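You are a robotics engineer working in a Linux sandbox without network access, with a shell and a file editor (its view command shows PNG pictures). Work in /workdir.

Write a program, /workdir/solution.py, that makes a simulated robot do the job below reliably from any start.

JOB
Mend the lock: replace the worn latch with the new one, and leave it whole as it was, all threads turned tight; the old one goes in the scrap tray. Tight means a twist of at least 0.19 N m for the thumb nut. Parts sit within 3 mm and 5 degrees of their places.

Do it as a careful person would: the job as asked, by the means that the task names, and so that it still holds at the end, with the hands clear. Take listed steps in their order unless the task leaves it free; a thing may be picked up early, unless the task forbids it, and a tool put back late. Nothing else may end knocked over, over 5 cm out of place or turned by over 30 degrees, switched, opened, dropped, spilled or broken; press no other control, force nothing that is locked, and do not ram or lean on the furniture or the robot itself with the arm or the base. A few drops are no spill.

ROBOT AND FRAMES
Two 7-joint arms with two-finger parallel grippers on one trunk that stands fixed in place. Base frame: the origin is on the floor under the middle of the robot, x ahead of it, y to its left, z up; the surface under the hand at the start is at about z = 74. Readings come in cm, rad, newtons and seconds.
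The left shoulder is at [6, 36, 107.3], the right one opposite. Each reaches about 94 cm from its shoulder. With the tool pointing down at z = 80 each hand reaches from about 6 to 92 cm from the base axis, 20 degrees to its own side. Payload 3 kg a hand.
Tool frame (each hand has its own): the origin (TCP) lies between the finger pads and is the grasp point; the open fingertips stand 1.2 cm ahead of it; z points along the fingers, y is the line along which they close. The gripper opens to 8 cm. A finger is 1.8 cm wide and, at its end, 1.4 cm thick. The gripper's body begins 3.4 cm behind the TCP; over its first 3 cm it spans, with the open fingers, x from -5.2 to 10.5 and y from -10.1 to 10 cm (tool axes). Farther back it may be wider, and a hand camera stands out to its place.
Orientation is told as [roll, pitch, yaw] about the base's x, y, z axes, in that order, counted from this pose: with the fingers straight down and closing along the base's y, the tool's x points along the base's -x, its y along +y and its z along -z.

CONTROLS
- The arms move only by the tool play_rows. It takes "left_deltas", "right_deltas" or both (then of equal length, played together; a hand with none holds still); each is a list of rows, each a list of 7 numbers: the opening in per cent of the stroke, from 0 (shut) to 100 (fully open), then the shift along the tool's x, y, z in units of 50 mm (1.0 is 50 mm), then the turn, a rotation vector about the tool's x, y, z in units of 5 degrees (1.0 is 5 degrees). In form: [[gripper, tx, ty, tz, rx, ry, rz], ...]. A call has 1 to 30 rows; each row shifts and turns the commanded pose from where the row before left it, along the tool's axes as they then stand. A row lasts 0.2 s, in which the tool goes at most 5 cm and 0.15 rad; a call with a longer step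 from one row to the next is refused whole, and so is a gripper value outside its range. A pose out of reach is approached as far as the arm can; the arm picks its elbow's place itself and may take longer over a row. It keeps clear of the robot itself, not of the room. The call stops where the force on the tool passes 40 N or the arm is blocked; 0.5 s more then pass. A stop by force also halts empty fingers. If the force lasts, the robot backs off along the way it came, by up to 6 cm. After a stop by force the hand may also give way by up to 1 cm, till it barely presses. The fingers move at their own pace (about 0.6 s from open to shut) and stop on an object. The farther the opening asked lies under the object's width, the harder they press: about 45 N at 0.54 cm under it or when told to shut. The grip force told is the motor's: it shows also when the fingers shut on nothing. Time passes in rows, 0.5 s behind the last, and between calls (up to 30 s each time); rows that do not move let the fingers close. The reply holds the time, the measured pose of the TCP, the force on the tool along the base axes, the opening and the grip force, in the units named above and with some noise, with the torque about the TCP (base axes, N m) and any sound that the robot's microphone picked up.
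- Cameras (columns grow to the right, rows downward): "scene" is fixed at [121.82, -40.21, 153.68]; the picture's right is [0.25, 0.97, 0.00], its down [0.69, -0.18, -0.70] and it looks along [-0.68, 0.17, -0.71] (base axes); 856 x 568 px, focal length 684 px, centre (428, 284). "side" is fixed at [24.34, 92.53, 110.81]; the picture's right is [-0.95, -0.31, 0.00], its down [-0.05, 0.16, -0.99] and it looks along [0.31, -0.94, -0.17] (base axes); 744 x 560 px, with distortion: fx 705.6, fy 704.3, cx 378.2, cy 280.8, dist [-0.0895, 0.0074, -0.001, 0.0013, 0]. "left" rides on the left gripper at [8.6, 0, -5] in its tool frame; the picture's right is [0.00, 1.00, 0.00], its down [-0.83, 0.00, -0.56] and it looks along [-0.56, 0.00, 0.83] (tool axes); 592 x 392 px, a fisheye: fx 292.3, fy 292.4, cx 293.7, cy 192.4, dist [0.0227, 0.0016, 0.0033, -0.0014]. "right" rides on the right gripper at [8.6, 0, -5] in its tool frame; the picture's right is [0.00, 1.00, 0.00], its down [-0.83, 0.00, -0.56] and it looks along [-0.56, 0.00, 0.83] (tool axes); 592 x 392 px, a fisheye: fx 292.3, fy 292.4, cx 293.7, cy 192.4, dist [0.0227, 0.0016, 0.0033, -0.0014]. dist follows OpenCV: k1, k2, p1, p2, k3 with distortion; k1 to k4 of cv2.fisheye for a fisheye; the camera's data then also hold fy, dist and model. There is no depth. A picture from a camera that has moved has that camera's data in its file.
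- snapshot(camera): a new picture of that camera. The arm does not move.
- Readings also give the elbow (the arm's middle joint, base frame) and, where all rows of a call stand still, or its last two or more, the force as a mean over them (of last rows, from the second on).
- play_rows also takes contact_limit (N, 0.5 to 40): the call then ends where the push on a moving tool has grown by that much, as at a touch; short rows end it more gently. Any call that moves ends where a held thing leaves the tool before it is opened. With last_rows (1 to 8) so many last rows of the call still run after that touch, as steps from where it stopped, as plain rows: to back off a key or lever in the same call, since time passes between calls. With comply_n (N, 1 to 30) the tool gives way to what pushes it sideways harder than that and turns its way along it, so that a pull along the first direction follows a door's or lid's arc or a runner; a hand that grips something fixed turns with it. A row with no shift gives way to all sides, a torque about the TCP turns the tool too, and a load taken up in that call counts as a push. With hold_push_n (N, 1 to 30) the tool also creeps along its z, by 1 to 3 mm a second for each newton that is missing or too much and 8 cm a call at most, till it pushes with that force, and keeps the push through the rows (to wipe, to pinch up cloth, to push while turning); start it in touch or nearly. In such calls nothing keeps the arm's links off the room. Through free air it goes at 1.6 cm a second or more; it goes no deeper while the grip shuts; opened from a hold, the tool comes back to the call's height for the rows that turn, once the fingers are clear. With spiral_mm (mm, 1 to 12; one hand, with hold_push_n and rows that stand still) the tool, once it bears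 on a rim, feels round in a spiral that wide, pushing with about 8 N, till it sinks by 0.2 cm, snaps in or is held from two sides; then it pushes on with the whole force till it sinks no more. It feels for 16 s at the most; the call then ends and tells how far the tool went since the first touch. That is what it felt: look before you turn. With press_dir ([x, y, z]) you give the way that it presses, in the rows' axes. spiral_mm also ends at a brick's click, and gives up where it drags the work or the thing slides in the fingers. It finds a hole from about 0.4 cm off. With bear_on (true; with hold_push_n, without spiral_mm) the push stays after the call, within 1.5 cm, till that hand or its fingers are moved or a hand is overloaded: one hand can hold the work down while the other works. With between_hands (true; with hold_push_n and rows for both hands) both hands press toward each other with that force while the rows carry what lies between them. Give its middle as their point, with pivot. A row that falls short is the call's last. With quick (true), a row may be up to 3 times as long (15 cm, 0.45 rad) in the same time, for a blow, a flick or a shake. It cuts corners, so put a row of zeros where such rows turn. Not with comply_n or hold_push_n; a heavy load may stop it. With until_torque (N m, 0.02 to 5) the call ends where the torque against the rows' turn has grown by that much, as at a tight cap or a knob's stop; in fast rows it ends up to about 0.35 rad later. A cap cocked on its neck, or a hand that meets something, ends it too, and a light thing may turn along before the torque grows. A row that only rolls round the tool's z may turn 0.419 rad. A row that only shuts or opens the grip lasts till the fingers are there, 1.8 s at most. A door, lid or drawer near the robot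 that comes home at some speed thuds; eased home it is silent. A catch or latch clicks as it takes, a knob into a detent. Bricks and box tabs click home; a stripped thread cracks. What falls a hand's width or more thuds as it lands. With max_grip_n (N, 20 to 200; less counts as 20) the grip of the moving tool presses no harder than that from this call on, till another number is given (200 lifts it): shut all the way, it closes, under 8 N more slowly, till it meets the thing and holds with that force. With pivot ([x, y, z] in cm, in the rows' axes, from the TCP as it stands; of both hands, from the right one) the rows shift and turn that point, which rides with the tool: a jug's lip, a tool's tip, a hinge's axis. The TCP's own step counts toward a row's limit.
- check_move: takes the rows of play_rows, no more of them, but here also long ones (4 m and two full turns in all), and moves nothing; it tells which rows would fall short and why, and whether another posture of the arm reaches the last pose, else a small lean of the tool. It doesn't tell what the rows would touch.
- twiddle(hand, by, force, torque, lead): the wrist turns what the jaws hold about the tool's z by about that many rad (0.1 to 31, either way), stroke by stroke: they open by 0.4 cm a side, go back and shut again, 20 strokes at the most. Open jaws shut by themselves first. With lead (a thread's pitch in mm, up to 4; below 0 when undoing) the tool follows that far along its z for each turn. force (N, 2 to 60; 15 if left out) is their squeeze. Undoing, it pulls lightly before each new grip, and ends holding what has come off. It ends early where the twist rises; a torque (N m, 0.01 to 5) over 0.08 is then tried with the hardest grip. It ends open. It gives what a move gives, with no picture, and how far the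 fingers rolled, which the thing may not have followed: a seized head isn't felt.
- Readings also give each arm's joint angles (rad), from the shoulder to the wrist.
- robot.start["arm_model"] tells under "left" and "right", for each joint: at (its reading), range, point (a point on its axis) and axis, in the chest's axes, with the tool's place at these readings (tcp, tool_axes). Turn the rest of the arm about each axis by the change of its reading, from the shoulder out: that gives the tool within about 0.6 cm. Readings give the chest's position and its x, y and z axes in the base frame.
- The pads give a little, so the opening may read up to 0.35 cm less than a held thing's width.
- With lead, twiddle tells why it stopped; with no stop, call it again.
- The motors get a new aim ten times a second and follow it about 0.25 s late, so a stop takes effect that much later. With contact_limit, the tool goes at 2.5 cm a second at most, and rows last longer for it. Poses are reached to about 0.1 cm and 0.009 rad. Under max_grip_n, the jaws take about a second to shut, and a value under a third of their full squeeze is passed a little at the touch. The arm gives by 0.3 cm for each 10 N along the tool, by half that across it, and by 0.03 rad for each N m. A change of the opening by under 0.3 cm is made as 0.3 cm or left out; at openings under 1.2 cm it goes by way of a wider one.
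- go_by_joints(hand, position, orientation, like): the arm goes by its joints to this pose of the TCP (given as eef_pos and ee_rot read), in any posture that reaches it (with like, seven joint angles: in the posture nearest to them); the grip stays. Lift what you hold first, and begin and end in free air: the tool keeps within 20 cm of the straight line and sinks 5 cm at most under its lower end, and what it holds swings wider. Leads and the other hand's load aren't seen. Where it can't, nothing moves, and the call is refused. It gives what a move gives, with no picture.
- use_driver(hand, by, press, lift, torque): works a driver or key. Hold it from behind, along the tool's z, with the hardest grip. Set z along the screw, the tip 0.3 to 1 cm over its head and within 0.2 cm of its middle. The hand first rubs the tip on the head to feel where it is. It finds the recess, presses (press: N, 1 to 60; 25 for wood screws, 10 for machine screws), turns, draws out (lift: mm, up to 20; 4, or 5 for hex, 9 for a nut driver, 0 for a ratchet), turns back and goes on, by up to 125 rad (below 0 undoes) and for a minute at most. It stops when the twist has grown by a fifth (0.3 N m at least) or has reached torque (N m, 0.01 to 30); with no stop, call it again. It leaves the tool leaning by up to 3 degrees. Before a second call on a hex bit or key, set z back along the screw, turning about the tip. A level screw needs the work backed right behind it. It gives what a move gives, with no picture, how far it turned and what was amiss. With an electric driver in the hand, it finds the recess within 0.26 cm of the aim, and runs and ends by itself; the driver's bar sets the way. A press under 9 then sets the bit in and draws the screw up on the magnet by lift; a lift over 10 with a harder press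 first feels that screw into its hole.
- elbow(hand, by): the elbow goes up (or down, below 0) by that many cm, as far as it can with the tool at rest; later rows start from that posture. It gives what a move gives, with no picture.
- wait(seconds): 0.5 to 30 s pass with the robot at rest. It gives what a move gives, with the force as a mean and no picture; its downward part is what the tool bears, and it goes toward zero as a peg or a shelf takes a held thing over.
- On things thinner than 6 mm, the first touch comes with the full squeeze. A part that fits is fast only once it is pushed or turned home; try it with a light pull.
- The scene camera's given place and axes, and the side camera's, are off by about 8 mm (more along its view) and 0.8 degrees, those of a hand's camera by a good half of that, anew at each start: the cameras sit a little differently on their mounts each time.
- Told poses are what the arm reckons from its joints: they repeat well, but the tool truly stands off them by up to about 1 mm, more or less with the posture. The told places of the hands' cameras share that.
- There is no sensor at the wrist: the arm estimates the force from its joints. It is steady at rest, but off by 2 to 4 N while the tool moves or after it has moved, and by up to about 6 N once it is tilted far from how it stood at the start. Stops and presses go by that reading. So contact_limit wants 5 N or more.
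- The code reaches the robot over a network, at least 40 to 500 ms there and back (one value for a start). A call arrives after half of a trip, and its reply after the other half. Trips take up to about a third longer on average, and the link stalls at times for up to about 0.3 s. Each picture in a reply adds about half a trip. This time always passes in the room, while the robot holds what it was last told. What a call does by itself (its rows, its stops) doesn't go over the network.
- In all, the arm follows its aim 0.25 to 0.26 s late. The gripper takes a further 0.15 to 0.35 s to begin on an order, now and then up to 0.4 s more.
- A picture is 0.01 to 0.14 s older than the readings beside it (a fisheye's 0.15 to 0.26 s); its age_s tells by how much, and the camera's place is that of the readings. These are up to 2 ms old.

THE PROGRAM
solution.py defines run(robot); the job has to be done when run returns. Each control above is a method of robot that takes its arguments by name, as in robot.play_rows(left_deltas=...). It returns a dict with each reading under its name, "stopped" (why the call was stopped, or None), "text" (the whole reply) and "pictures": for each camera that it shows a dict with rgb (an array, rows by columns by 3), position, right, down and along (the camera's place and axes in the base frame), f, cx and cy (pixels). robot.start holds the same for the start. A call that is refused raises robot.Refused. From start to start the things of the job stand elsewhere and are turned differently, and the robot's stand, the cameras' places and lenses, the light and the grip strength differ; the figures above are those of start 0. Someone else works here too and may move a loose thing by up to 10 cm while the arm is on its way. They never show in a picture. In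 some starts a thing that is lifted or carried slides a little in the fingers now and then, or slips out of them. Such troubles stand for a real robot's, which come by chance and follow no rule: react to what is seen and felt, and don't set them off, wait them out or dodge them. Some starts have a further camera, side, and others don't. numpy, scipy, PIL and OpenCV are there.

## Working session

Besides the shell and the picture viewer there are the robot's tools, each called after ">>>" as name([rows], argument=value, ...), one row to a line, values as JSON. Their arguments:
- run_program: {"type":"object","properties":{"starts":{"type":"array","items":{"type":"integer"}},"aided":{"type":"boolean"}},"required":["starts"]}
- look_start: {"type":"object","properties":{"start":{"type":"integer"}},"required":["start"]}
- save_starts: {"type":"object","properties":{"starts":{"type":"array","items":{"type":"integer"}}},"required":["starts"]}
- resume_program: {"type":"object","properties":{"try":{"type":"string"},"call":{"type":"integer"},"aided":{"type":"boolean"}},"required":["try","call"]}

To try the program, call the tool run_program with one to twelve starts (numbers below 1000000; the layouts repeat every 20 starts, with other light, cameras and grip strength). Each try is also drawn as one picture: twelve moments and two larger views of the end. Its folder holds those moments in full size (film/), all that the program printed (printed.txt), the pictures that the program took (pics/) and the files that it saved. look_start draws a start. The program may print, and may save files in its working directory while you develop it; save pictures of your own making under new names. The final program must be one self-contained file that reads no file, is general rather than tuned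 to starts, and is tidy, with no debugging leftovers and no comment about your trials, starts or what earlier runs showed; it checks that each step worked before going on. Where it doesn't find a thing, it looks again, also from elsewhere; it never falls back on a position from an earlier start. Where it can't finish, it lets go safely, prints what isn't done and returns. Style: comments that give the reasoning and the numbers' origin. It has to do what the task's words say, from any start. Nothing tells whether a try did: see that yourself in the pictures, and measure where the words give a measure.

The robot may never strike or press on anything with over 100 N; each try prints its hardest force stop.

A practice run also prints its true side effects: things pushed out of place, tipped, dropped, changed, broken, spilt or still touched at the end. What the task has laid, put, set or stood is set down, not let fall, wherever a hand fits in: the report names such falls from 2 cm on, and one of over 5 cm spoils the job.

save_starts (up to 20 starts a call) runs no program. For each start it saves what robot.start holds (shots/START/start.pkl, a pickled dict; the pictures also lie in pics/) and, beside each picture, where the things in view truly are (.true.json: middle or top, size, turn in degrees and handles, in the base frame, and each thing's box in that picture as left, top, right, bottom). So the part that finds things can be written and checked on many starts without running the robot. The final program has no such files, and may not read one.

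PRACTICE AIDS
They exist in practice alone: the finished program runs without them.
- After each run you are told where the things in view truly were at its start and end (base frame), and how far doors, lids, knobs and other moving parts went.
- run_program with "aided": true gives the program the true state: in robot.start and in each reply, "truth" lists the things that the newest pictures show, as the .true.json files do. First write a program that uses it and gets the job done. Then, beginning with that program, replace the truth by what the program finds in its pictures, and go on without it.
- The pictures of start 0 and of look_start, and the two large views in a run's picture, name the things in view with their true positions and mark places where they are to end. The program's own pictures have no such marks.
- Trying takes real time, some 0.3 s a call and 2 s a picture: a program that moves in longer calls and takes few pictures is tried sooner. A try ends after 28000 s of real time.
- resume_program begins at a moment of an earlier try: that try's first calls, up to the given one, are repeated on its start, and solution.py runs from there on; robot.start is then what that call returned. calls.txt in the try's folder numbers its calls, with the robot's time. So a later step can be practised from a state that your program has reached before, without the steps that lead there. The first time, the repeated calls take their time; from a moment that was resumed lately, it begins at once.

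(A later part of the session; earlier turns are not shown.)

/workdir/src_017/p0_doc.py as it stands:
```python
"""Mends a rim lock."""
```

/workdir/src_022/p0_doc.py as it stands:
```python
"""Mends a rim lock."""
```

>>> run_program(starts=[100,110,111,112,113,114], aided=true)

```text
start 100: the program ran to its end; ended at 1254 s after 644 calls; force stops 3, the hardest at 40 N; side effects: none; picture: runs/026_start100/film.png
truly, at the start (base frame, cm): new latch middle [52.2, -5.3, 74.8], turned 44.0 degrees; lock cover middle [64.0, -21.0, 79.0], turned -90.0 degrees; thumb nut middle [63.6, -17.6, 79.2], turned -90.0 degrees; thumb nut middle [60.2, -27.0, 79.2], turned -90.0 degrees; worn latch middle [66.2, -17.8, 77.0], turned -90.0 degrees; lock scrap top [86.0, -8.7, 74.4], turned -100.0 degrees; cover rest middle [67.0, -45.5, 74.6], turned -90.0 degrees; leaflet middle [88.0, -41.2, 87.3], turned -95.0 degrees
truly, at the end (base frame, cm): new latch middle [65.3, -18.7, 77.5], turned -131.0 degrees; lock cover middle [67.0, -45.6, 76.2], turned -90.0 degrees; thumb nut middle [50.1, -19.0, 74.9], turned -173.0 degrees; thumb nut middle [52.5, -27.7, 74.9], turned -47.0 degrees; worn latch middle [85.9, -9.5, 75.2], turned 106.0 degrees; lock scrap top [86.0, -8.7, 74.4], turned -100.0 degrees; scrap tray middle [86.0, -8.7, 75.5], turned -100.0 degrees; cover rest middle [67.0, -45.5, 74.6], turned -90.0 degrees; leaflet middle [88.0, -41.2, 87.3], turned -95.0 degrees
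truly, parts that move: red mailer tuck flap turns from 90 (shut) to 0 (open) degrees: -0 at the start, -0 to -0 on the way, -0 at the end
[146, 'STUCK']

start 110: the program ran to its end; ended at 2540 s after 1254 calls; force stops 1, the hardest at 40 N; side effects: none; picture: runs/026_start110/film.png
truly, at the start (base frame, cm): new latch middle [52.1, 22.6, 74.8], turned 23.0 degrees; lock cover middle [59.0, -6.0, 79.0], turned -90.0 degrees; thumb nut middle [58.6, -2.6, 79.2], turned -90.0 degrees; thumb nut middle [55.2, -12.0, 79.2], turned -90.0 degrees; worn latch middle [61.2, -2.8, 77.0], turned -90.0 degrees; lock scrap top [72.7, 19.4, 74.4], turned -113.0 degrees; scrap tray middle [72.7, 19.4, 75.5], turned -113.0 degrees; cover rest middle [62.0, -30.5, 74.6], turned -90.0 degrees; leaflet middle [87.2, -13.7, 87.3], turned -97.0 degrees
truly, at the end (base frame, cm): new latch middle [61.2, -2.8, 77.0], turned -90.0 degrees; lock cover middle [62.0, -30.5, 76.2], turned -90.0 degrees; thumb nut middle [44.0, -7.0, 74.9], turned -119.0 degrees; thumb nut middle [41.0, -13.0, 74.9], turned -113.0 degrees; worn latch middle [72.6, 19.3, 75.2], turned -113.0 degrees; lock scrap top [72.7, 19.4, 74.4], turned -113.0 degrees; leaflet middle [87.2, -13.7, 87.3], turned -97.0 degrees; scrap tray middle [72.7, 19.4, 75.5], turned -113.0 degrees; cover rest middle [62.0, -30.5, 74.6], turned -90.0 degrees
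truly, parts that move: oat flaker crank turns from 0 (shut) to 360 (open) degrees: 0 at the start, 0 to 0 on the way, 0 at the end; red mailer tuck flap turns from 90 (shut) to 0 (open) degrees: -0 at the start, -0 to -0 on the way, -0 at the end
[137, 191, 78, 160, 159, 8, 551, 147, 121, 67]

start 111: the program ran to its end; ended at 2531 s after 1167 calls; force stops 0; side effects: none; picture: runs/026_start111/film.png
truly, at the start (base frame, cm): new latch middle [54.7, 17.0, 74.8], turned 31.0 degrees; lock cover middle [64.0, -6.0, 79.0], turned -90.0 degrees; thumb nut middle [63.6, -2.6, 79.2], turned -90.0 degrees; thumb nut middle [60.2, -12.0, 79.2], turned -90.0 degrees; worn latch middle [66.2, -2.8, 77.0], turned -90.0 degrees; lock scrap top [77.8, 15.3, 74.4], turned -101.0 degrees; cover rest middle [67.0, -30.5, 74.6], turned -90.0 degrees; scrap tray middle [77.8, 15.3, 75.5], turned -101.0 degrees; leaflet middle [93.8, -20.1, 87.3], turned -93.0 degrees
truly, at the end (base frame, cm): new latch middle [66.2, -2.8, 77.0], turned -90.0 degrees; lock cover middle [66.9, -30.6, 76.2], turned -90.0 degrees; thumb nut middle [49.0, -0.9, 74.9], turned -121.0 degrees; thumb nut middle [49.9, -13.0, 74.9], turned -119.0 degrees; worn latch middle [78.2, 16.4, 75.2], turned -86.0 degrees; lock scrap top [77.8, 15.3, 74.4], turned -101.0 degrees; scrap tray middle [77.8, 15.3, 75.5], turned -101.0 degrees; cover rest middle [67.0, -30.5, 74.6], turned -90.0 degrees; leaflet middle [93.8, -20.1, 87.3], turned -93.0 degrees
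[83, 275, 188, 159, 200, 112, 195, 102, 113, 79]

start 112: the program ran to its end; ended at 2034 s after 839 calls; force stops 0; side effects: none; picture: runs/026_start112/film.png
truly, at the start (base frame, cm): new latch middle [59.2, 13.3, 74.8], turned 56.0 degrees; lock cover middle [59.0, -16.0, 79.0], turned -90.0 degrees; thumb nut middle [58.6, -12.6, 79.2], turned -90.0 degrees; thumb nut middle [55.2, -22.0, 79.2], turned -90.0 degrees; worn latch middle [61.2, -12.8, 77.0], turned -90.0 degrees; lock scrap top [74.2, 8.9, 74.4], turned -124.0 degrees; scrap tray middle [74.2, 8.9, 75.5], turned -124.0 degrees; cover rest middle [62.0, -40.5, 74.6], turned -90.0 degrees; leaflet middle [91.2, -30.8, 87.3], turned -84.0 degrees
truly, at the end (base frame, cm): new latch middle [88.9, -19.3, 74.7], turned -116.0 degrees; lock cover middle [62.0, -40.5, 76.2], turned -90.0 degrees; thumb nut middle [44.0, -15.9, 74.9], turned -118.0 degrees; thumb nut middle [41.0, -24.9, 74.9], turned 169.0 degrees; worn latch middle [73.5, 9.1, 75.2], turned 27.0 degrees; lock scrap top [74.2, 8.9, 74.4], turned -124.0 degrees; leaflet middle [98.7, -32.3, 87.3], turned -101.0 degrees; red mailer tuck flap middle [116.8, -16.0, 74.1], turned to -0.0 degrees (shut 90.0, open 0.0); scrap tray middle [74.2, 8.9, 75.5], turned -124.0 degrees; red mailer lid middle [125.6, -16.0, 74.1], turned to -0.0 degrees (shut 90.0, open 0.0); red mailer right lid wing middle [125.5, -4.0, 74.1], turned to 0.0 degrees (shut 90.0, open 0.0); red mailer left lid wing middle [125.5, -28.0, 74.1], turned to 0.0 degrees (shut 90.0, open 0.0); cover rest middle [62.0, -40.5, 74.6], turned -90.0 degrees; leaflet middle [106.1, 22.5, 87.3], turned 90.0 degrees; red mailer back wall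 middle [134.7, -16.0, 74.1], turned to -0.0 degrees (shut 90.0, open 0.0)
truly, parts that move: red mailer tuck flap turns from 90 (shut) to 0 (open) degrees: -0 at the start, -0 to -0 on the way, -0 at the end; red mailer lid turns from 90 (shut) to 0 (open) degrees: -0 at the start, -0 to -0 on the way, -0 at the end; red mailer right lid wing turns from 90 (shut) to 0 (open) degrees: 0 at the start, 0 to 0 on the way, 0 at the end; red mailer left lid wing turns from 90 (shut) to 0 (open) degrees: 0 at the start, 0 to 0 on the way, 0 at the end; red mailer back wall turns from 90 (shut) to 0 (open) degrees: -0 at the start, -0 to -0 on the way, -0 at the end
solution.py:1721: RuntimeWarning: invalid value encountered in arccos
  tilt=np.degrees(np.arccos(min(1,T[2,2])));return '(%.2f %.2f %.2f y%.1f t%.1f)'%(*T[:3,3],np.degrees(np.arctan2(T[1,0],T[0,0])),tilt)
[155, 155, 189, 'STUCK']

start 113: the program ran to its end; ended at 2155 s after 1146 calls; force stops 0; side effects: none; picture: runs/026_start113/film.png
truly, at the start (base frame, cm): new latch middle [39.7, -4.3, 74.8], turned -129.0 degrees; lock cover middle [59.0, -11.0, 79.0], turned -90.0 degrees; thumb nut middle [58.6, -7.6, 79.2], turned -90.0 degrees; thumb nut middle [55.2, -17.0, 79.2], turned -90.0 degrees; worn latch middle [61.2, -7.8, 77.0], turned -90.0 degrees; lock scrap top [58.5, 17.9, 74.4], turned 109.0 degrees; cover rest middle [62.0, -35.5, 74.6], turned -90.0 degrees; scrap tray middle [58.5, 17.9, 75.5], turned 109.0 degrees; leaflet middle [91.9, -22.3, 87.3], turned -103.0 degrees
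truly, at the end (base frame, cm): new latch middle [61.2, -7.9, 77.0], turned -90.0 degrees; lock cover middle [62.0, -35.6, 76.2], turned -90.0 degrees; thumb nut middle [43.9, -13.1, 74.9], turned -117.0 degrees; thumb nut middle [44.0, -22.0, 74.9], turned -126.0 degrees; worn latch middle [58.5, 17.9, 75.2], turned -86.0 degrees; lock scrap top [58.5, 17.9, 74.4], turned 109.0 degrees; scrap tray middle [58.5, 17.9, 75.5], turned 109.0 degrees; cover rest middle [62.0, -35.5, 74.6], turned -90.0 degrees; leaflet middle [91.9, -22.3, 87.3], turned -103.0 degrees
truly, parts that move: red mailer tuck flap turns from 90 (shut) to 0 (open) degrees: -0 at the start, -0 to -0 on the way, -0 at the end
[224, 53, 104, 233, 17, 357, 84, 17, 126, 128]

start 114: the program ran to its end; ended at 1182 s after 582 calls; force stops 0; side effects: none; picture: runs/026_start114/film.png
truly, at the start (base frame, cm): new latch middle [46.4, 5.9, 74.8], turned -18.0 degrees; lock cover middle [69.0, -11.0, 79.0], turned -90.0 degrees; thumb nut middle [68.6, -7.6, 79.2], turned -90.0 degrees; thumb nut middle [65.2, -17.0, 79.2], turned -90.0 degrees; worn latch middle [71.2, -7.8, 77.0], turned -90.0 degrees; lock scrap top [75.5, 23.5, 74.4], turned 121.0 degrees; cover rest middle [72.0, -35.5, 74.6], turned -90.0 degrees; leaflet middle [90.8, -26.0, 87.3], turned -87.0 degrees; scrap tray middle [75.5, 23.5, 75.5], turned 121.0 degrees
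truly, at the end (base frame, cm): new latch middle [46.4, 5.9, 74.8], turned -18.0 degrees; lock cover middle [72.0, -35.5, 76.2], turned -90.0 degrees; thumb nut middle [56.0, -7.0, 74.9], turned -17.0 degrees; thumb nut middle [52.5, -18.8, 74.9], turned -126.0 degrees; worn latch middle [71.2, -7.8, 77.0], turned -90.0 degrees; lock scrap top [75.5, 23.5, 74.4], turned 121.0 degrees; leaflet middle [90.8, -26.0, 87.3], turned -87.0 degrees; scrap tray middle [75.5, 23.5, 75.5], turned 121.0 degrees; cover rest middle [72.0, -35.5, 74.6], turned -90.0 degrees; oat flaker middle [66.0, -87.2, 101.8], turned 0.0 degrees
```

```bash
cd /workdir; grep -n "calibrated\|DROP\|TROUBLE\|plan\|drag\|Error\|Stuck" runs/026_start114/log.txt | cut -c1-200 | head -30; tail -8 runs/026_start114/log.txt | cut -c1-200
```

```text
22:  45.0 calibrated right (68.99 -11.01 73.97 y0.0 t0.1) [0.87, 0.87, 0.87, 0.87, 0.87, 0.87, 0.87, 0.59, 0.59, 0.6, 0.59, 0.59, 0.59, 0.59] [-0.32 -0.21 -0.49 | 0.1 0.5 -0.4]
226: 364.1 TROUBLE the thumb nut slipped out of the fingers
313: 497.2 plan cover (68.95 -10.99 77.99 y0.1 t0.0) cost 0.0 right [-0.09 -2.24 1.90 | -0.0 -0.0 -0.0] stop None
355: 557.3 plan worn latch (71.17 -7.90 76.20 y-0.0 t0.0) cost 9.635 left [-0.00 -1.40 1.45 | -0.0 0.0 -90.0] stop None
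367: 599.5 calibrated left (68.97 -11.09 73.97 y0.1 t0.1) [0.85, 0.85, 0.85, 0.85, 0.85, 0.85, 0.85] [-0.72 -0.19 0.40 | 0.1 0.1 -0.3]
369: 604.2 drag worn latch [0.707, -0.707, 0.0] (71.33 -4.55 79.08 y180.0 t180.0)
377: 618.8 TROUBLE the worn latch lay too tight for the fingers and was dragged out
393: 637.3 plan worn latch (71.17 -7.90 76.20 y0.3 t0.0) cost 9.634 left [0.00 -1.40 1.45 | 0.0 0.0 -90.0] stop None
395: 647.4 drag worn latch [0.707, -0.707, 0.0] (71.31 -4.55 79.08 y180.0 t180.0)
403: 661.9 TROUBLE the worn latch lay too tight for the fingers and was dragged out
419: 680.0 plan worn latch (71.14 -7.88 76.20 y0.2 t0.0) cost 8.901 left [0.00 -1.40 1.45 | -0.0 -0.0 -90.0] stop None
421: 691.3 drag worn latch [-0.0, -1.0, 0.0] (71.01 -4.64 79.08 y180.0 t180.0)
429: 707.5 TROUBLE the worn latch lay too tight for the fingers and was dragged out
445: 726.0 plan worn latch (71.14 -7.90 76.20 y0.1 t0.0) cost 8.914 left [0.00 -1.40 1.45 | -0.0 0.0 -90.0] stop None
447: 736.0 drag worn latch [0.707, -0.707, 0.0] (71.30 -4.55 79.08 y180.0 t180.0)
455: 751.2 TROUBLE the worn latch lay too tight for the fingers and was dragged out
471: 769.4 plan worn latch (71.20 -7.91 76.20 y0.3 t0.0) cost 9.849 left [0.00 -1.40 1.45 | 0.0 0.0 -90.0] stop None
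473: 781.1 drag worn latch [1.0, 0.0, 0.0] (71.46 -4.28 79.08 y180.0 t180.0)
481: 795.9 TROUBLE the worn latch lay too tight for the fingers and was dragged out
497: 813.9 plan worn latch (71.21 -7.92 76.20 y0.2 t0.0) cost 10.048 left [0.00 -1.40 1.45 | 0.0 0.0 -90.0] stop None
499: 824.2 drag worn latch [1.0, 0.0, 0.0] (71.47 -4.28 79.08 y180.0 t180.0)
507: 839.4 TROUBLE the worn latch lay too tight for the fingers and was dragged out
524: 857.9 plan worn latch (71.21 -7.97 76.19 y0.1 t0.0) cost 10.18 left [-0.00 -1.20 1.45 | 0.0 -0.0 -90.0] stop None
526: 867.0 drag worn latch [1.0, 0.0, 0.0] (71.49 -4.33 79.07 y180.0 t180.0)
534: 881.8 TROUBLE the worn latch lay too tight for the fingers and was dragged out
551: 900.2 plan worn latch (71.21 -7.99 76.19 y0.2 t0.0) cost 9.647 left [-0.00 -1.20 1.45 | -0.0 -0.0 -90.0] stop None
553: 909.2 drag worn latch [1.0, 0.0, 0.0] (71.48 -4.36 79.07 y180.0 t180.0)
561: 923.9 TROUBLE the worn latch lay too tight for the fingers and was dragged out
577: 942.1 plan worn latch (71.22 -7.92 76.19 y0.2 t0.0) cost 10.241 left [0.00 -1.40 1.45 | -0.0 0.0 -90.0] stop None
579: 951.8 drag worn latch [1.0, 0.0, 0.0] (71.49 -4.29 79.07 y180.0 t180.0)
    ~~~~~~~~~~~~~^^
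  File "solution.py", line 1744, in _do
    for s in [(self.look_over,),(self.take_nut_off,0),(self.take_nut_off,1),(self.take_cover_off,),(self.scrap_worn_latch,),(self.fit_new_latch,)]: self.persist(*s)
                                                                                                                                                    ~~~~~~~~~~~~^^^^
  File "solution.py", line 1686, in persist
    raise Stuck("too many attempts failed")
<run_path>.Stuck: too many attempts failed
```

```bash
cd /workdir && for s in 100 112; do echo == $s; grep -n "DROP\|TROUBLE\|plan\|drag\|RECOV\|roll over" runs/026_start$s/log.txt | cut -c1-170 | tail -42; done
```

```text
== 100
539: 858.6 plan new latch (64.05 -19.68 76.75 y-35.6 t5.0) cost 8.997 right [0.00 -1.40 1.45 | 0.0 0.0 90.0] stop None
541: 862.2 drag new latch [0.707, 0.707, 0.0] (63.23 -20.98 79.57 y-90.0 t180.0)
549: 877.0 TROUBLE the new latch lay too tight for the fingers and was dragged out
559: 887.6 plan new latch (65.24 -18.82 76.64 y-40.4 t3.7) cost 8.997 right [-0.00 -1.40 1.45 | 0.0 -0.0 90.0] stop None
561: 891.3 drag new latch [0.707, 0.707, 0.0] (67.82 -15.66 79.42 y180.0 t180.0)
569: 905.9 TROUBLE the new latch lay too tight for the fingers and was dragged out
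579: 914.2 plan new latch (65.22 -18.77 76.71 y-40.9 t4.8) cost 8.997 right [0.00 -1.40 1.45 | -0.0 0.0 90.0] stop None
581: 917.8 drag new latch [0.707, 0.707, 0.0] (64.25 -19.96 79.53 y-67.5 t180.0)
589: 932.8 TROUBLE the new latch lay too tight for the fingers and was dragged out
599: 944.1 plan new latch (65.21 -18.80 76.69 y-40.7 t4.5) cost 8.997 right [0.00 -1.40 1.45 | 0.0 -0.0 90.0] stop None
601: 948.1 drag new latch [0.707, 0.707, 0.0] (64.24 -20.00 79.48 y-67.5 t180.0)
609: 962.6 TROUBLE the new latch lay too tight for the fingers and was dragged out
619: 973.8 plan new latch (65.23 -18.77 76.70 y-40.8 t4.7) cost 8.997 right [0.00 -1.40 1.45 | -0.0 -0.0 90.0] stop None
621: 977.5 drag new latch [0.707, 0.707, 0.0] (64.26 -19.96 79.51 y-67.5 t180.0)
629: 992.1 TROUBLE the new latch lay too tight for the fingers and was dragged out
639:1003.4 plan new latch (65.21 -18.83 76.69 y-40.7 t4.5) cost 8.997 right [0.00 -1.40 1.45 | -0.0 -0.0 90.0] stop None
641:1007.2 drag new latch [0.707, 0.707, 0.0] (64.23 -20.02 79.49 y-67.5 t180.0)
649:1021.8 TROUBLE the new latch lay too tight for the fingers and was dragged out
659:1033.0 plan new latch (65.19 -18.81 76.66 y-40.6 t4.4) cost 8.997 right [0.00 -1.40 1.45 | -0.0 -0.0 90.0] stop None
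661:1036.6 drag new latch [0.707, 0.707, 0.0] (64.22 -20.00 79.45 y-90.0 t180.0)
669:1051.7 TROUBLE the new latch lay too tight for the fingers and was dragged out
679:1062.3 plan new latch (65.21 -18.82 76.66 y-41.0 t5.8) cost 8.997 right [-0.00 -1.40 1.45 | 0.0 -0.0 90.0] stop None
681:1065.9 drag new latch [0.707, 0.707, 0.0] (64.26 -20.01 79.54 y-67.5 t180.0)
689:1080.8 TROUBLE the new latch lay too tight for the fingers and was dragged out
699:1092.0 plan new latch (65.13 -18.93 76.69 y-40.5 t4.4) cost 8.997 right [0.00 -1.40 1.45 | -0.0 -0.0 90.0] stop None
701:1095.8 drag new latch [0.707, 0.707, 0.0] (67.72 -15.78 79.47 y180.0 t180.0)
709:1111.3 TROUBLE the new latch lay too tight for the fingers and was dragged out
719:1120.0 plan new latch (65.18 -18.77 76.67 y-41.8 t4.4) cost 8.997 right [-0.00 -1.40 1.45 | -0.0 -0.0 90.0] stop None
721:1123.4 drag new latch [0.924, 0.383, 0.0] (67.92 -15.79 79.45 y180.0 t180.0)
729:1137.8 TROUBLE the new latch lay too tight for the fingers and was dragged out
739:1146.2 plan new latch (65.22 -18.78 76.62 y-40.8 t4.5) cost 8.997 right [-0.00 -1.40 1.45 | 0.0 0.0 90.0] stop None
741:1150.2 drag new latch [0.707, 0.707, 0.0] (64.25 -19.97 79.42 y-90.0 t180.0)
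749:1164.3 TROUBLE the new latch lay too tight for the fingers and was dragged out
759:1174.9 plan new latch (65.21 -18.80 76.65 y-40.5 t4.1) cost 8.997 right [-0.00 -1.40 1.45 | 0.0 -0.0 90.0] stop None
761:1178.5 drag new latch [0.707, 0.707, 0.0] (67.80 -15.65 79.43 y180.0 t180.0)
769:1193.5 TROUBLE the new latch lay too tight for the fingers and was dragged out
779:1201.9 plan new latch (65.20 -18.77 76.66 y-41.3 t4.6) cost 8.997 right [0.00 -1.40 1.45 | 0.0 -0.0 90.0] stop None
781:1205.4 drag new latch [0.707, 0.707, 0.0] (64.22 -19.95 79.47 y-67.5 t180.0)
789:1220.4 TROUBLE the new latch lay too tight for the fingers and was dragged out
799:1231.6 plan new latch (65.20 -18.83 76.68 y-40.6 t4.0) cost 8.997 right [-0.00 -1.40 1.45 | -0.0 0.0 90.0] stop None
801:1235.4 drag new latch [0.707, 0.707, 0.0] (67.79 -15.68 79.45 y180.0 t180.0)
809:1251.0 TROUBLE the new latch lay too tight for the fingers and was dragged out
== 112
857:1556.1 drag new latch [1.0, 0.0, 0.0] (81.90 -13.93 77.30 y135.0 t176.6)
865:1576.9 TROUBLE the new latch lay too tight for the fingers and was dragged out
876:1588.3 roll over (83.56 -17.91 75.49 y-177.8 t175.7) inf right 1.611 [86.86, -14.922, 77.165] [83.575, -15.055, 76.626]
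877:1588.3 plan new latch (83.56 -17.91 75.49 y-177.8 t175.7) cost 33.912 right [-0.00 2.61 -0.49 | 124.6 123.8 4.2] stop (47.00 5.00 75.10 y180.0 t180.0)
879:1605.1 drag new latch [1.0, 0.0, 0.0] (83.95 -14.22 77.51 y134.7 t171.4)
887:1625.5 TROUBLE the new latch lay too tight for the fingers and was dragged out
898:1636.6 roll over (85.22 -18.01 75.44 y-179.8 t175.4) inf right 1.575 [88.631, -15.142, 77.148] [85.358, -15.155, 76.617]
899:1636.6 plan new latch (85.22 -18.01 75.44 y-179.8 t175.4) cost 36.592 right [-0.00 2.64 -0.75 | 120.8 118.8 9.1] stop (47.00 5.00 75.10 y180.0 t180.0)
901:1652.3 drag new latch [1.0, 0.0, 0.0] (85.74 -14.32 77.68 y134.3 t166.2)
909:1673.6 TROUBLE the new latch lay too tight for the fingers and was dragged out
919:1686.1 roll over (85.57 -18.21 75.52 y172.2 t175.7) inf right 1.437 [89.34, -15.848, 77.185] [86.067, -15.408, 76.636]
920:1686.1 plan new latch (85.57 -18.21 75.52 y172.2 t175.7) cost 40.764 right [0.00 2.64 -0.81 | 119.1 117.3 7.9] stop (47.00 5.00 75.10 y180.0 t180.0)
922:1693.2 drag new latch [1.0, 0.0, 0.0] (86.61 -14.59 77.84 y133.9 t162.8)
930:1714.8 TROUBLE the new latch lay too tight for the fingers and was dragged out
941:1727.3 roll over (86.54 -18.27 75.52 y166.5 t175.8) inf right 1.337 [90.53, -16.294, 77.144] [87.349, -15.538, 76.615]
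942:1727.3 plan new latch (86.54 -18.27 75.52 y166.5 t175.8) cost 40.724 right [0.00 0.23 -0.88 | 118.7 117.3 6.6] stop (47.00 5.00 75.10 y180.0 t180.0)
944:1743.8 drag new latch [1.0, 0.0, 0.0] (87.95 -14.73 77.96 y-88.9 t157.7)
955:1768.9 TROUBLE the new latch lay too tight for the fingers and was dragged out
966:1787.0 roll over (86.99 -18.28 75.50 y160.1 t175.2) inf right 1.226 [91.173, -16.759, 77.187] [88.061, -15.642, 76.638]
967:1787.0 plan new latch (86.99 -18.28 75.50 y160.1 t175.2) cost 40.249 right [0.00 -1.77 -0.75 | 120.8 119.5 3.7] stop (47.00 5.00 75.10 y180.0 t180.0)
969:1794.0 drag new latch [1.0, 0.0, 0.0] (88.78 -14.87 78.11 y91.4 t154.2)
978:1818.2 TROUBLE the new latch lay too tight for the fingers and was dragged out
989:1834.3 roll over (88.58 -18.34 75.54 y158.7 t174.6) inf right 1.204 [92.792, -16.909, 77.24] [89.665, -15.706, 76.667]
990:1834.3 plan new latch (88.58 -18.34 75.54 y158.7 t174.6) cost 42.209 right [-0.00 -3.97 -0.81 | 119.7 118.3 4.3] stop (47.00 5.00 75.10 y180.0 t180.0)
992:1850.7 drag new latch [1.0, 0.0, 0.0] (90.46 -14.97 78.20 y132.1 t152.5)
1000:1871.7 TROUBLE the new latch lay too tight for the fingers and was dragged out
1010:1885.0 roll over (89.06 -18.45 75.48 y158.7 t175.0) inf right 1.203 [93.272, -17.027, 77.164] [90.206, -15.846, 76.625]
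1011:1885.0 plan new latch (89.06 -18.45 75.48 y158.7 t175.0) cost 42.132 right [0.00 -2.36 -0.98 | 116.4 114.4 5.7] stop (47.00 5.00 75.10 y180.0 t180.0)
1013:1892.1 drag new latch [1.0, 0.0, 0.0] (90.93 -15.08 77.67 y178.3 t152.5)
1021:1911.5 TROUBLE the new latch lay too tight for the fingers and was dragged out
1031:1924.4 roll over (89.03 -18.68 75.48 y157.3 t175.2) inf right 1.178 [93.283, -17.365, 77.137] [90.269, -16.114, 76.611]
1032:1924.4 plan new latch (89.03 -18.68 75.48 y157.3 t175.2) cost 42.099 right [-0.00 -1.96 -0.98 | 116.2 114.4 5.0] stop (47.00 5.00 75.10 y180.0 t180.0)
1034:1931.4 drag new latch [1.0, 0.0, 0.0] (90.99 -15.35 77.64 y178.3 t152.5)
1042:1950.7 TROUBLE the new latch lay too tight for the fingers and was dragged out
1052:1963.8 roll over (88.80 -18.96 75.51 y156.6 t175.2) inf right 1.165 [93.07, -17.698, 77.165] [90.05, -16.401, 76.626]
1053:1963.8 plan new latch (88.80 -18.96 75.51 y156.6 t175.2) cost 42.748 right [0.00 -0.76 -1.03 | 115.1 113.1 4.9] stop (47.00 5.00 75.10 y180.0 t180.0)
1055:1970.8 drag new latch [1.0, 0.0, 0.0] (90.81 -15.65 77.67 y178.4 t152.5)
1063:1990.1 TROUBLE the new latch lay too tight for the fingers and was dragged out
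1073:2003.2 roll over (88.97 -19.10 75.56 y154.0 t175.2) inf right 1.12 [93.288, -18.029, 77.204] [90.299, -16.584, 76.647]
1074:2003.2 plan new latch (88.97 -19.10 75.56 y154.0 t175.2) cost 42.342 right [0.00 -1.96 -0.97 | 116.1 114.4 3.7] stop (47.00 5.00 75.10 y180.0 t180.0)
1076:2010.3 drag new latch [1.0, 0.0, 0.0] (91.12 -15.86 77.71 y178.4 t152.5)
1084:2029.7 TROUBLE the new latch lay too tight for the fingers and was dragged out
```

```bash
cd /workdir && ls && wc -l src/*.py && cat src/p0_doc.py && cat src/p5_handling.py
```

```text
base.py
build.py
cam.py
dims.py
e1.py
e2.py
e3.py
e4.py
ed.py
eng.py
ev.py
final_a.py
geo1.py
geo2.py
geo3.py
gr.py
gr2.py
lg.sh
mont.py
off.py
off2.py
pics
runs
sh.py
shots
solution.py
src
src_017
src_022
start0
t1.py
t10.py
t11.py
t12.py
t13.py
t2.py
t3.py
t4.py
t5.py
t6.py
t7.py
t8.py
t9.py
tab.py
v
x_drop.py
x_slip.py
x_slip2.py
x_topple.py
x_torque.py
   68 src/collect.py
   26 src/dbg.py
   14 src/p0_doc.py
  283 src/p1_geometry.py
  213 src/p2_vision.py
  198 src/p3_hand.py
  242 src/p4_bench.py
  380 src/p5_handling.py
  383 src/p6_job.py
 1807 total
"""Mends a rim lock: thumb nuts and cover off, worn latch into the scrap tray, new latch in,
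cover and nuts on again.

Seeing.  Only the hand cameras are used. Each part has a model of prisms. A colour pattern
finds it roughly, and fitting the model's edges to the pictures gives its pose to about 1 mm.
The lock, which stands fixed, also serves to calibrate the cameras' mounts.

Moving.  The right hand does the fine work. The left helps where a part lies beyond its reach,
and parts pass between them by way of the table. Every approach to a part ends by touch.

Checking.  Each step begins by finding its part anew, wherever it lies, and ends only once its
result has been seen or felt. So a part that has been moved or has slipped out of the fingers
simply leads to another round of the same step.
"""


# ---------------------------------------------------------------------------
# Finding, taking, carrying and setting down
# ---------------------------------------------------------------------------

CLASH = 8   # what a collision costs in a plan; a joint near its limit costs 1


def cheapest(options, most):
    """The first of some options, each a tuple that begins with its cost."""
    return sorted(options, key=lambda option: option[0])[:most]


class Worker:
    """Both hands at the bench. One is out over the table at a time; the other is parked."""

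    def __init__(self, robot):
        latest = dict(robot.start)
        self.right, self.left = (Hand(robot, side, latest) for side in ("right", "left"))
        self.hand = self.right
        self.bench = Bench()
        self.failed_grasps = []

    # -- getting about --

    def load(self):
        """Points of the working hand and of what it holds, in the tool's frame."""
        hand, thing = self.hand, self.hand.holds
        if thing is None:
            return np.vstack([BODY, fingers(hand.opening)])
        skin = np.vstack([thing.shape.corners, thing.shape.samples[::3, :3]])
        return np.vstack([BODY, fingers(hand.width), put(thing.grip, skin)])

    def route(self, target):
        """Poses to the target that stay low but clear everything by 1.8 cm, since a load may
        slide down by over 1 cm. Past something tall, the route stays high or bends back
        toward the robot, though no nearer than x = 32, to spare the trunk."""
        hand, points = self.hand, self.load()
        relief = self.bench.relief(hand.holds)
        ends = (hand.pose, target)
        top = max(T[2, 3] for T in ends)
        detours = [(0, []), (2, [raised(T, top - T[2, 3]) for T in ends])]
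        detours += [(back / 2, [screw(-np.clip(T[0, 3] - 32, 0, back)) @ T for T in ends]) for back in (6, 12, 20)]
        routes = []
        for price, detour in detours:
            stops = [hand.pose, *detour, target]
            path = [hand.pose] + [hand.within_reach(T) for a, b in zip(stops, stops[1:])
                                  for T in hand.path(a, b, 2.9)[1:]]
            # Rising two rows early and sinking two late makes up for the corners that the arm cuts.
            lifts = maximum_filter1d([max(0, relief.depth(put(T, points), 2.2) + 1.8) for T in path], 5)
            path = [raised(T, lift) for T, lift in zip(path, lifts)]
            intrusions = [self.bench.intrusion(put(T, points)) for T in path]
            routes.append((10 * max(intrusions) + sum(intrusions) + price, path))
        return [*cheapest(routes, 1)[0][1], target]

    def travel(self, target):
        self.hand.move(*self.route(target), step=3.5)

    def look_from(self, target):
        """Goes there and takes a picture; what is held is measured anew, since it may slide."""
        view = self.hand.look(*self.route(target), step=3.5)
        if self.hand.holds:
            self.measure_grip(view)
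        return view

    def vantage(self, target):
        """The nearest pose to the target that is within reach and clear of tall things."""
        shifted = [self.hand.within_reach(screw(-back) @ target, 2) for back in range(12)]
        return min(shifted, key=lambda T: self.bench.intrusion(put(T, self.load())))

    def look_at(self, point, height, wrist=0):
        """A picture with the point in its clear part, between the top rim and the fingers."""
        above = self.hand.at_wrist(np.add(point, (0, 0, height)), wrist)
        return self.look_from(self.vantage(above @ screw(max(0, 0.5 * height - 5))))

    def use(self, hand):
        if hand is not self.hand:
            self.travel(self.hand.parking)
            self.hand = hand
        if not hand.camera.calibrated:
            self.calibrate()

    # -- finding --

    def note_place(self, thing, views):
        thing.pose = next((T for merit, T in self.bench.search(thing, views) if merit > 0.2), None)

    def survey(self):
        """Looks the bench over from high up with both hands, and finds the lock."""
        bench, views = self.bench, []
        for hand, other in ((self.left, self.right), (self.right, self.left)):
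            other.move(other.parking)
            views += [hand.look(station) for station in hand.stations]
        for thing in (bench.lock, bench.tray, bench.rest, bench.new):
            self.note_place(thing, views)
        for y in (0, -40):
            if bench.lock.pose is None:
                views.append(self.right.look(tool_pose((50, y, 106), 0)))
                self.note_place(bench.lock, views[-1:])
        if bench.lock.pose is None:
            raise Stuck("the lock is nowhere to be seen")
        bench.chart(views)
        dbg_chart(bench)  #DBG
        self.use(self.right)

    def calibrate(self):
        """The camera sits up to 5 mm and half a degree off its told place, too much for the
        fits of this job. Views of the lock from four sides give its pose and the mount."""
        hand, lock = self.hand, self.bench.lock
        over = lock.pose[:3, 3] + (0, 0, 15)
        views = [self.look_from(self.vantage(hand.at_wrist(over, angle) @ screw(y=aside)))
                 for angle, aside in ((1.5, 5), (0, -5), (-1.5, 5), (-3, -5))]
        views.append(self.look_at(lock.pose[:3, 3], 30))
        if hand is self.right:   # the first to see the lock from near, and to tell its two ends apart
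            guess, spread = fit(views[-1:], lock.shape, lock.pose, ON_A_LEVEL, WIDE)[0], ON_A_LEVEL
            guesses = [guess, guess @ screw(rz=np.pi)]
        else:
            guesses, spread = [lock.pose], PINNED
        # The lock has many parallel edges, so the fit is begun from several mounts.
        camera, trials = hand.camera, []
        for guess, shift in itertools.product(guesses, [np.zeros(3), *0.5 * np.eye(3), *-0.5 * np.eye(3)]):
            camera.mount = NOMINAL_MOUNT @ screw(*shift)
            trials.append((*fit(views, lock.shape, guess, spread, (20, *WIDE), calibrate=True), camera.mount))
        found, support, mount = max(trials, key=lambda trial: trial[1])
        dbg('calibrated', hand.side, dp(found), [round(float(t[1]), 2) for t in trials], dd(inv(NOMINAL_MOUNT) @ mount))  #DBG
        camera.calibrated = support > 0.7   # block and case alone give about 0.6
        camera.mount = mount if camera.calibrated else NOMINAL_MOUNT
        if not camera.calibrated:
            raise Trouble(f"the {hand.side} camera's pictures do not fit the lock")
        if hand is self.right:
            lock.pose = found

    def lock_in(self, view):
        """The lock's pose as this view has it, so that the view's own small errors cancel."""
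        lock = self.bench.lock
        found, support = fit([view], lock.shape, lock.pose, PINNED, NEAR)
        dbg('   lock_in', dp(found), support)  #DBG
        return found if support > 0.5 else lock.pose

    def confirm(self, thing, guess):
        """Looks at a place from close by; a thing that is merely near it gets looks of its own."""
        for _ in range(3):
            centre = put(guess, thing.shape.centre)
            views = [self.look_at(centre, 11, wrist) for wrist in (0.6, -0.7)]
            guess = self.bench.examine(thing, views, guess)
            if guess is None:
                return False
            if norm(put(guess, thing.shape.centre) - centre) < 3:
                thing.pose = guess
                return True
        return False

    def find(self, thing):
        """Looks where the thing last was, then round about from higher up, then everywhere."""
        def tracked_down(view, *area):
            return any(self.confirm(thing, T) for _, T in self.bench.search(thing, [view], *area)[:3])

        last = thing.pose
        if last is not None and self.confirm(thing, last):
            return
        for wrist in (0, -1.5) if last is not None else ():
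            if tracked_down(self.look_at((*last[:2, 3], TABLE), 26, wrist), last[:2, 3], 25):
                return
        for hand in (self.right, self.left):
            self.use(hand)
            if any(tracked_down(self.look_from(station)) for station in hand.stations):
                return
        raise Trouble(f"the {thing.name} is nowhere to be seen")

    def measure_grip(self, view):
        """Checks how the held thing sits. The pads let it slide down and swing down about the
        tool's y. One picture tells that to about 3 mm, so a smaller change is not believed."""
        thing, fits = self.hand.holds, []
        highest = put(view.tool @ thing.grip, thing.shape.centre)[2] + 0.4
        for turn, slide in itertools.product((0, 0.25, -0.25, 0.6, -0.6), (0, 0.5, 1, 1.5)):
            guess = view.tool @ screw(z=slide, ry=turn) @ thing.grip
            found, support = fit([view], thing.shape, guess, (0.15, 0.05, 0.3, 0.02, 0.1, 0.02), WIDE, view.tool)
            fits.append((found, support * (put(found, thing.shape.centre)[2] < highest)))
            if fits[0][1] > 0.75:
                break
        found, support = max(fits, key=lambda pair: pair[1])
        if support < fits[0][1] + 0.12:   # some far-off pose always fits about as well
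            found, support = fits[0]
        shift, turn = gap(inv(thing.grip), inv(found) @ view.tool)
        dbg('   grip', thing.name, dp(found), 'change', dd(inv(view.tool) @ found @ inv(thing.grip)), 'support %.2f %.2f' % (fits[0][1], support), 'SLID' * bool(support > 0.55 and (shift > 0.35 or turn > 0.08)))  #DBG
        if support > 0.55 and (shift > 0.35 or turn > 0.08):
            thing.grip = inv(view.tool) @ found
        view.screens.append((thing.grip, thing.shape.prisms))

    # -- choosing how --

    def effort(self, hand, T, width, relief, lean=0):
        """What it costs to have the jaws round some width at a pose: strain, lean, too little
        room for the fingers or the body, having failed there before, and a change of hands."""
        tipped = hand.leaned(T, lean)
        strain = hand.strain(tipped)
        if np.isinf(strain):
            return strain
        room, body = relief.clearance(put(tipped, fingers(width + SNUG))), put(tipped, BODY)
        clash = (CLASH * (ramp(room, 0.2, -0.05) + ramp(relief.depth(body, 1), -0.1, 0.4))
                 + 0.5 * ramp(room, 1.5, 0.2) + 3 * self.bench.intrusion(body))
        failures = sum(norm((T - failed)[:3, 3]) < 0.45 and abs(T[:3, 1] @ failed[:3, 1]) > 0.9
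                       for failed in self.failed_grasps)
        return strain + 8 * gap(T, tipped)[1] + clash + CLASH / 2 * failures + 0.25 * (hand is self.left)

    def plan(self, thing, goals, hands, grasps, lean):
        """The best hand and grasp for the way to one of the goals. Where reach, room or the
        wrist's range forbid that, also a pose on the table from which it can be done."""
        relief, start = self.bench.relief(thing), thing.squared

        def choices(hand, grasps, lean=0):
            """The grasps that come from above, each priced by its rank and the lean that it needs."""
            grasps = [grasp for grasp in grasps if (start @ grasp)[2, 2] < -0.7]
            leaning = [inv(start) @ hand.leaned(start @ grasp, lean) for grasp in grasps]
            return [(0.6 * rank / len(grasps) + 8 * gap(grasp, grasps[rank])[1], hand, grasp)
                    for rank, grasp in enumerate(leaning)]

        def via(options, poses, most, lean=0):
            """The options that come cheapest when the thing has to be at one of the poses, too."""
            return cheapest([(cost + min(self.effort(hand, T @ grasp, thing.girth(grasp), relief, lean)
                                         for T in poses), hand, grasp) for cost, hand, grasp in options], most)

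        ways = [(*option, None) for hand in hands
                for option in via(via(choices(hand, grasps), [start], 12), goals, 1, lean)]
        if not ways:
            raise Trouble(f"the {thing.name} lies so that no grasp fits")
        handling = 2.5   # the price of setting down and taking up once more
        if cheapest(ways, 1)[0][0] > handling:
            beginnings = [option for hand in (self.right, self.left)
                          for option in via(choices(hand, thing.grasps, FAR_LEAN), [start], 6)]
            endings = [option for hand in hands for option in via(choices(hand, grasps), goals, 4, lean)]
            for rank, place in enumerate(self.bench.free_places(thing, (start + goals[0])[:3, 3] / 2)):
                for yaw in np.arange(8) * np.pi / 4:
                    stop = screw(*place, TABLE, rz=yaw) @ thing.stance
                    cost, hand, grasp = via(beginnings, [stop], 1)[0]
                    cost += handling + 0.03 * rank + via(endings, [stop], 1)[0][0]
                    ways.append((cost, hand, grasp, stop))
        cost, hand, grasp, stop = cheapest(ways, 1)[0]
        dbg('plan', thing.name, dp(thing.pose), 'cost', cost, hand.side, dd(grasp @ pose(axes=DOWN)), 'stop', dp(stop))  #DBG
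        if np.isinf(cost):
            raise Trouble(f"the {thing.name} is out of reach")
        return hand, grasp, stop

    def best_goal(self, goals, lean):
        """The goal to which the hand brings what it holds most easily."""
        hand, thing = self.hand, self.hand.holds
        relief = self.bench.relief(thing)
        return min(goals, key=lambda goal: self.effort(hand, goal @ inv(thing.grip), hand.width, relief, lean))

    # -- taking and leaving --

    def pick(self, thing, grasp):
        """Takes a thing after a last look from above the grasp, and lifts it by 3 cm."""
        hand, bench = self.hand, self.bench
        planned, girth = thing.squared @ grasp, thing.girth(grasp)

        def failure(reason):
            self.failed_grasps.append(planned)
            return Trouble(f"the {thing.name} {reason}")

        hand.jaws(STROKE)
        # Even the best grasp may have no room for the fingers, or have failed twice.
        if self.effort(hand, planned, girth, bench.relief(thing)) > CLASH:
            self.drag(thing)
            raise Trouble(f"the {thing.name} lay too tight for the fingers and was dragged out")
        if not bench.recognise(thing, self.look_from(raised(planned, 7))):
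            raise failure("is no longer where it was")
        target = thing.squared @ grasp
        if bench.relief(thing).clearance(put(target, fingers(girth + ROOMY))) > 0.5:
            hand.jaws(girth + ROOMY)
        else:   # the fingers keep to the gap that the plan found for them
            target = target @ screw(x=(inv(target) @ planned)[0, 3])
            hand.jaws(girth + SNUG)
        hand.settle(backed(target, 2.5))
        short = hand.feel(target)
        if short < 0.4:   # enough of the pads is beside the thing
            hand.settle(target if short < 0.2 else backed(hand.pose, 0.1))
            hand.jaws(0)
        # A stem that is caught on its corners is 5 mm wider, and held all the same.
        if short >= 0.4 or not -0.45 < hand.width - girth < 0.6:
            raise failure("gave the fingers no hold")
        # The jaws have drawn it to their middle.
        thing.grip = inv(hand.pose) @ thing.squared
        thing.grip = screw(y=-put(thing.grip, grasp[:3, 3])[1]) @ thing.grip
        hand.holds = thing
        if not hand.lift(3):
            self.release()
            raise failure("catches on something")

    def drag(self, thing):
        """Slides a thing 4 cm toward the open, with the shut fingertips pressed on its top."""
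        hand, relief = self.hand, self.bench.relief(thing)
        skin = put(thing.pose, thing.shape.samples[:, :3])
        way = max(np.c_[oval((0, 0), 1, corners=16), np.zeros(16)],
                  key=lambda way: sum(np.clip(relief.clearance(skin + k * way), -1, 3) for k in (1, 2, 3, 4)))
        top = max((put(thing.pose, solid.corners) for solid in thing.solids), key=lambda part: part[:, 2].max())
        tcp = (*(top.mean(0) + 0.4 * way)[:2], top[:, 2].max() + FINGERTIP)
        start = min((hand.leaned(tool_pose(tcp, yaw), FAR_LEAN) for yaw in np.arange(16) * np.pi / 8),
                    key=lambda T: self.effort(hand, T, 0, relief))
        dbg('drag', thing.name, way, dp(start))  #DBG
        self.travel(raised(start, 3))
        hand.jaws(0)
        hand.feel(raised(start, -1.5))
        hand.play(hand.rows_through([pose(4 * way) @ hand.pose], 0.3), hold_push_n=8, contact_limit=20)
        hand.move(raised(hand.pose, 4), step=1)
        hand.jaws(STROKE)

    def fetch(self, thing, goals, hands, grasps, lean=0):
        """Gets the thing into a hand that can bring it to one of the goals."""
        for _ in range(3):
            hand, grasp, stop = self.plan(thing, goals, hands, grasps, lean)
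            self.use(hand)
            self.pick(thing, grasp)
            if stop is None:
                return
            self.set_down([stop])
            self.find(thing)
        raise Trouble(f"the {thing.name} could not be turned the right way")

    def release(self):
        hand, thing = self.hand, self.hand.holds
        thing.pose, hand.holds = hand.pose @ thing.grip, None
        hand.jaws(hand.width + SNUG)
        hand.move(raised(hand.pose, 4), step=0.6)
        hand.jaws(STROKE)

    def set_down(self, goals, lean=0, on=None):
        """Sets the held thing down at one of the goals: poses on the table, or in the frame
        of the thing `on` which it is to lie. A look first shows that the place is as it was."""
        hand, bench, thing = self.hand, self.bench, self.hand.holds
        frame = screw() if on is None else on.pose
        goal = self.best_goal([frame @ goal for goal in goals], lean)
        view = self.look_from(raised(hand.leaned(goal @ inv(thing.grip), lean), 2.5 if on is None else 4.5))
        if on is None and not bench.is_clear(view, thing, goal):
            raise Trouble(f"the place for the {thing.name} is taken")
        if on is not None:
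            if not (bench.recognise(on, view) or self.confirm(on, on.pose)):
                raise Trouble(f"the {on.name} is no longer where it was")
            goal = self.best_goal([on.pose @ goal for goal in goals], lean)
        target = hand.leaned(goal @ inv(thing.grip), lean)
        target = raised(target, thing.shape.underside(goal) - put(target, self.load())[:, 2].min())
        if on is not None:
            self.travel(raised(target, 4.5))
        hand.move(raised(target, 2.5 if on is None else 4), step=1.5)
        # A load that has slid down unseen touches early; a rim in the way does so sooner still.
        if hand.feel(raised(target, -0.8)) > 0.8 + 1.7:
            raise Trouble(f"the {thing.name} met something on its way down")
        self.release()

    def lay_aside(self):
        """Lays the held thing on a free bit of table near by: flat if the tool can lean
        that far, and otherwise as it hangs."""
        hand, thing = self.hand, self.hand.holds
        thing.pose = hand.pose @ thing.grip
        places = self.bench.free_places(thing, thing.pose[:3, 3], 8)
        goals = [screw(*place, TABLE, rz=heading(thing.pose) + turn) @ thing.stance
                 for place in places for turn in (0, 1, -1, 2, -2)]
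        goals += [thing.shape.resting(hand.at_wrist((*place, 0), 0) @ thing.grip, TABLE) for place in places]
        self.set_down(goals)

    def let_go(self):
        """Ends a failed attempt with the working hand empty and clear of everything."""
        hand = self.hand
        for _ in range(4):
            try:
                if hand.holds is None:
                    hand.jaws(min(hand.width + SNUG, STROKE))
                hand.move(hand.within_reach(raised(hand.pose, max(0, TABLE + 9 - hand.pose[2, 3]))), step=0.6)
                hand.raise_elbow()
                if hand.holds:
                    self.lay_aside()
                return hand.jaws(STROKE)
            except Trouble as trouble:
                print(f"Trouble: {trouble}.")
                dbg('TROUBLE in let_go', trouble)  #DBG
        # No chosen place would do: it is lowered onto whatever lies under it.
        if hand.holds:
            hand.feel(raised(hand.pose, TABLE - hand.pose[2, 3]))
            self.release()
```

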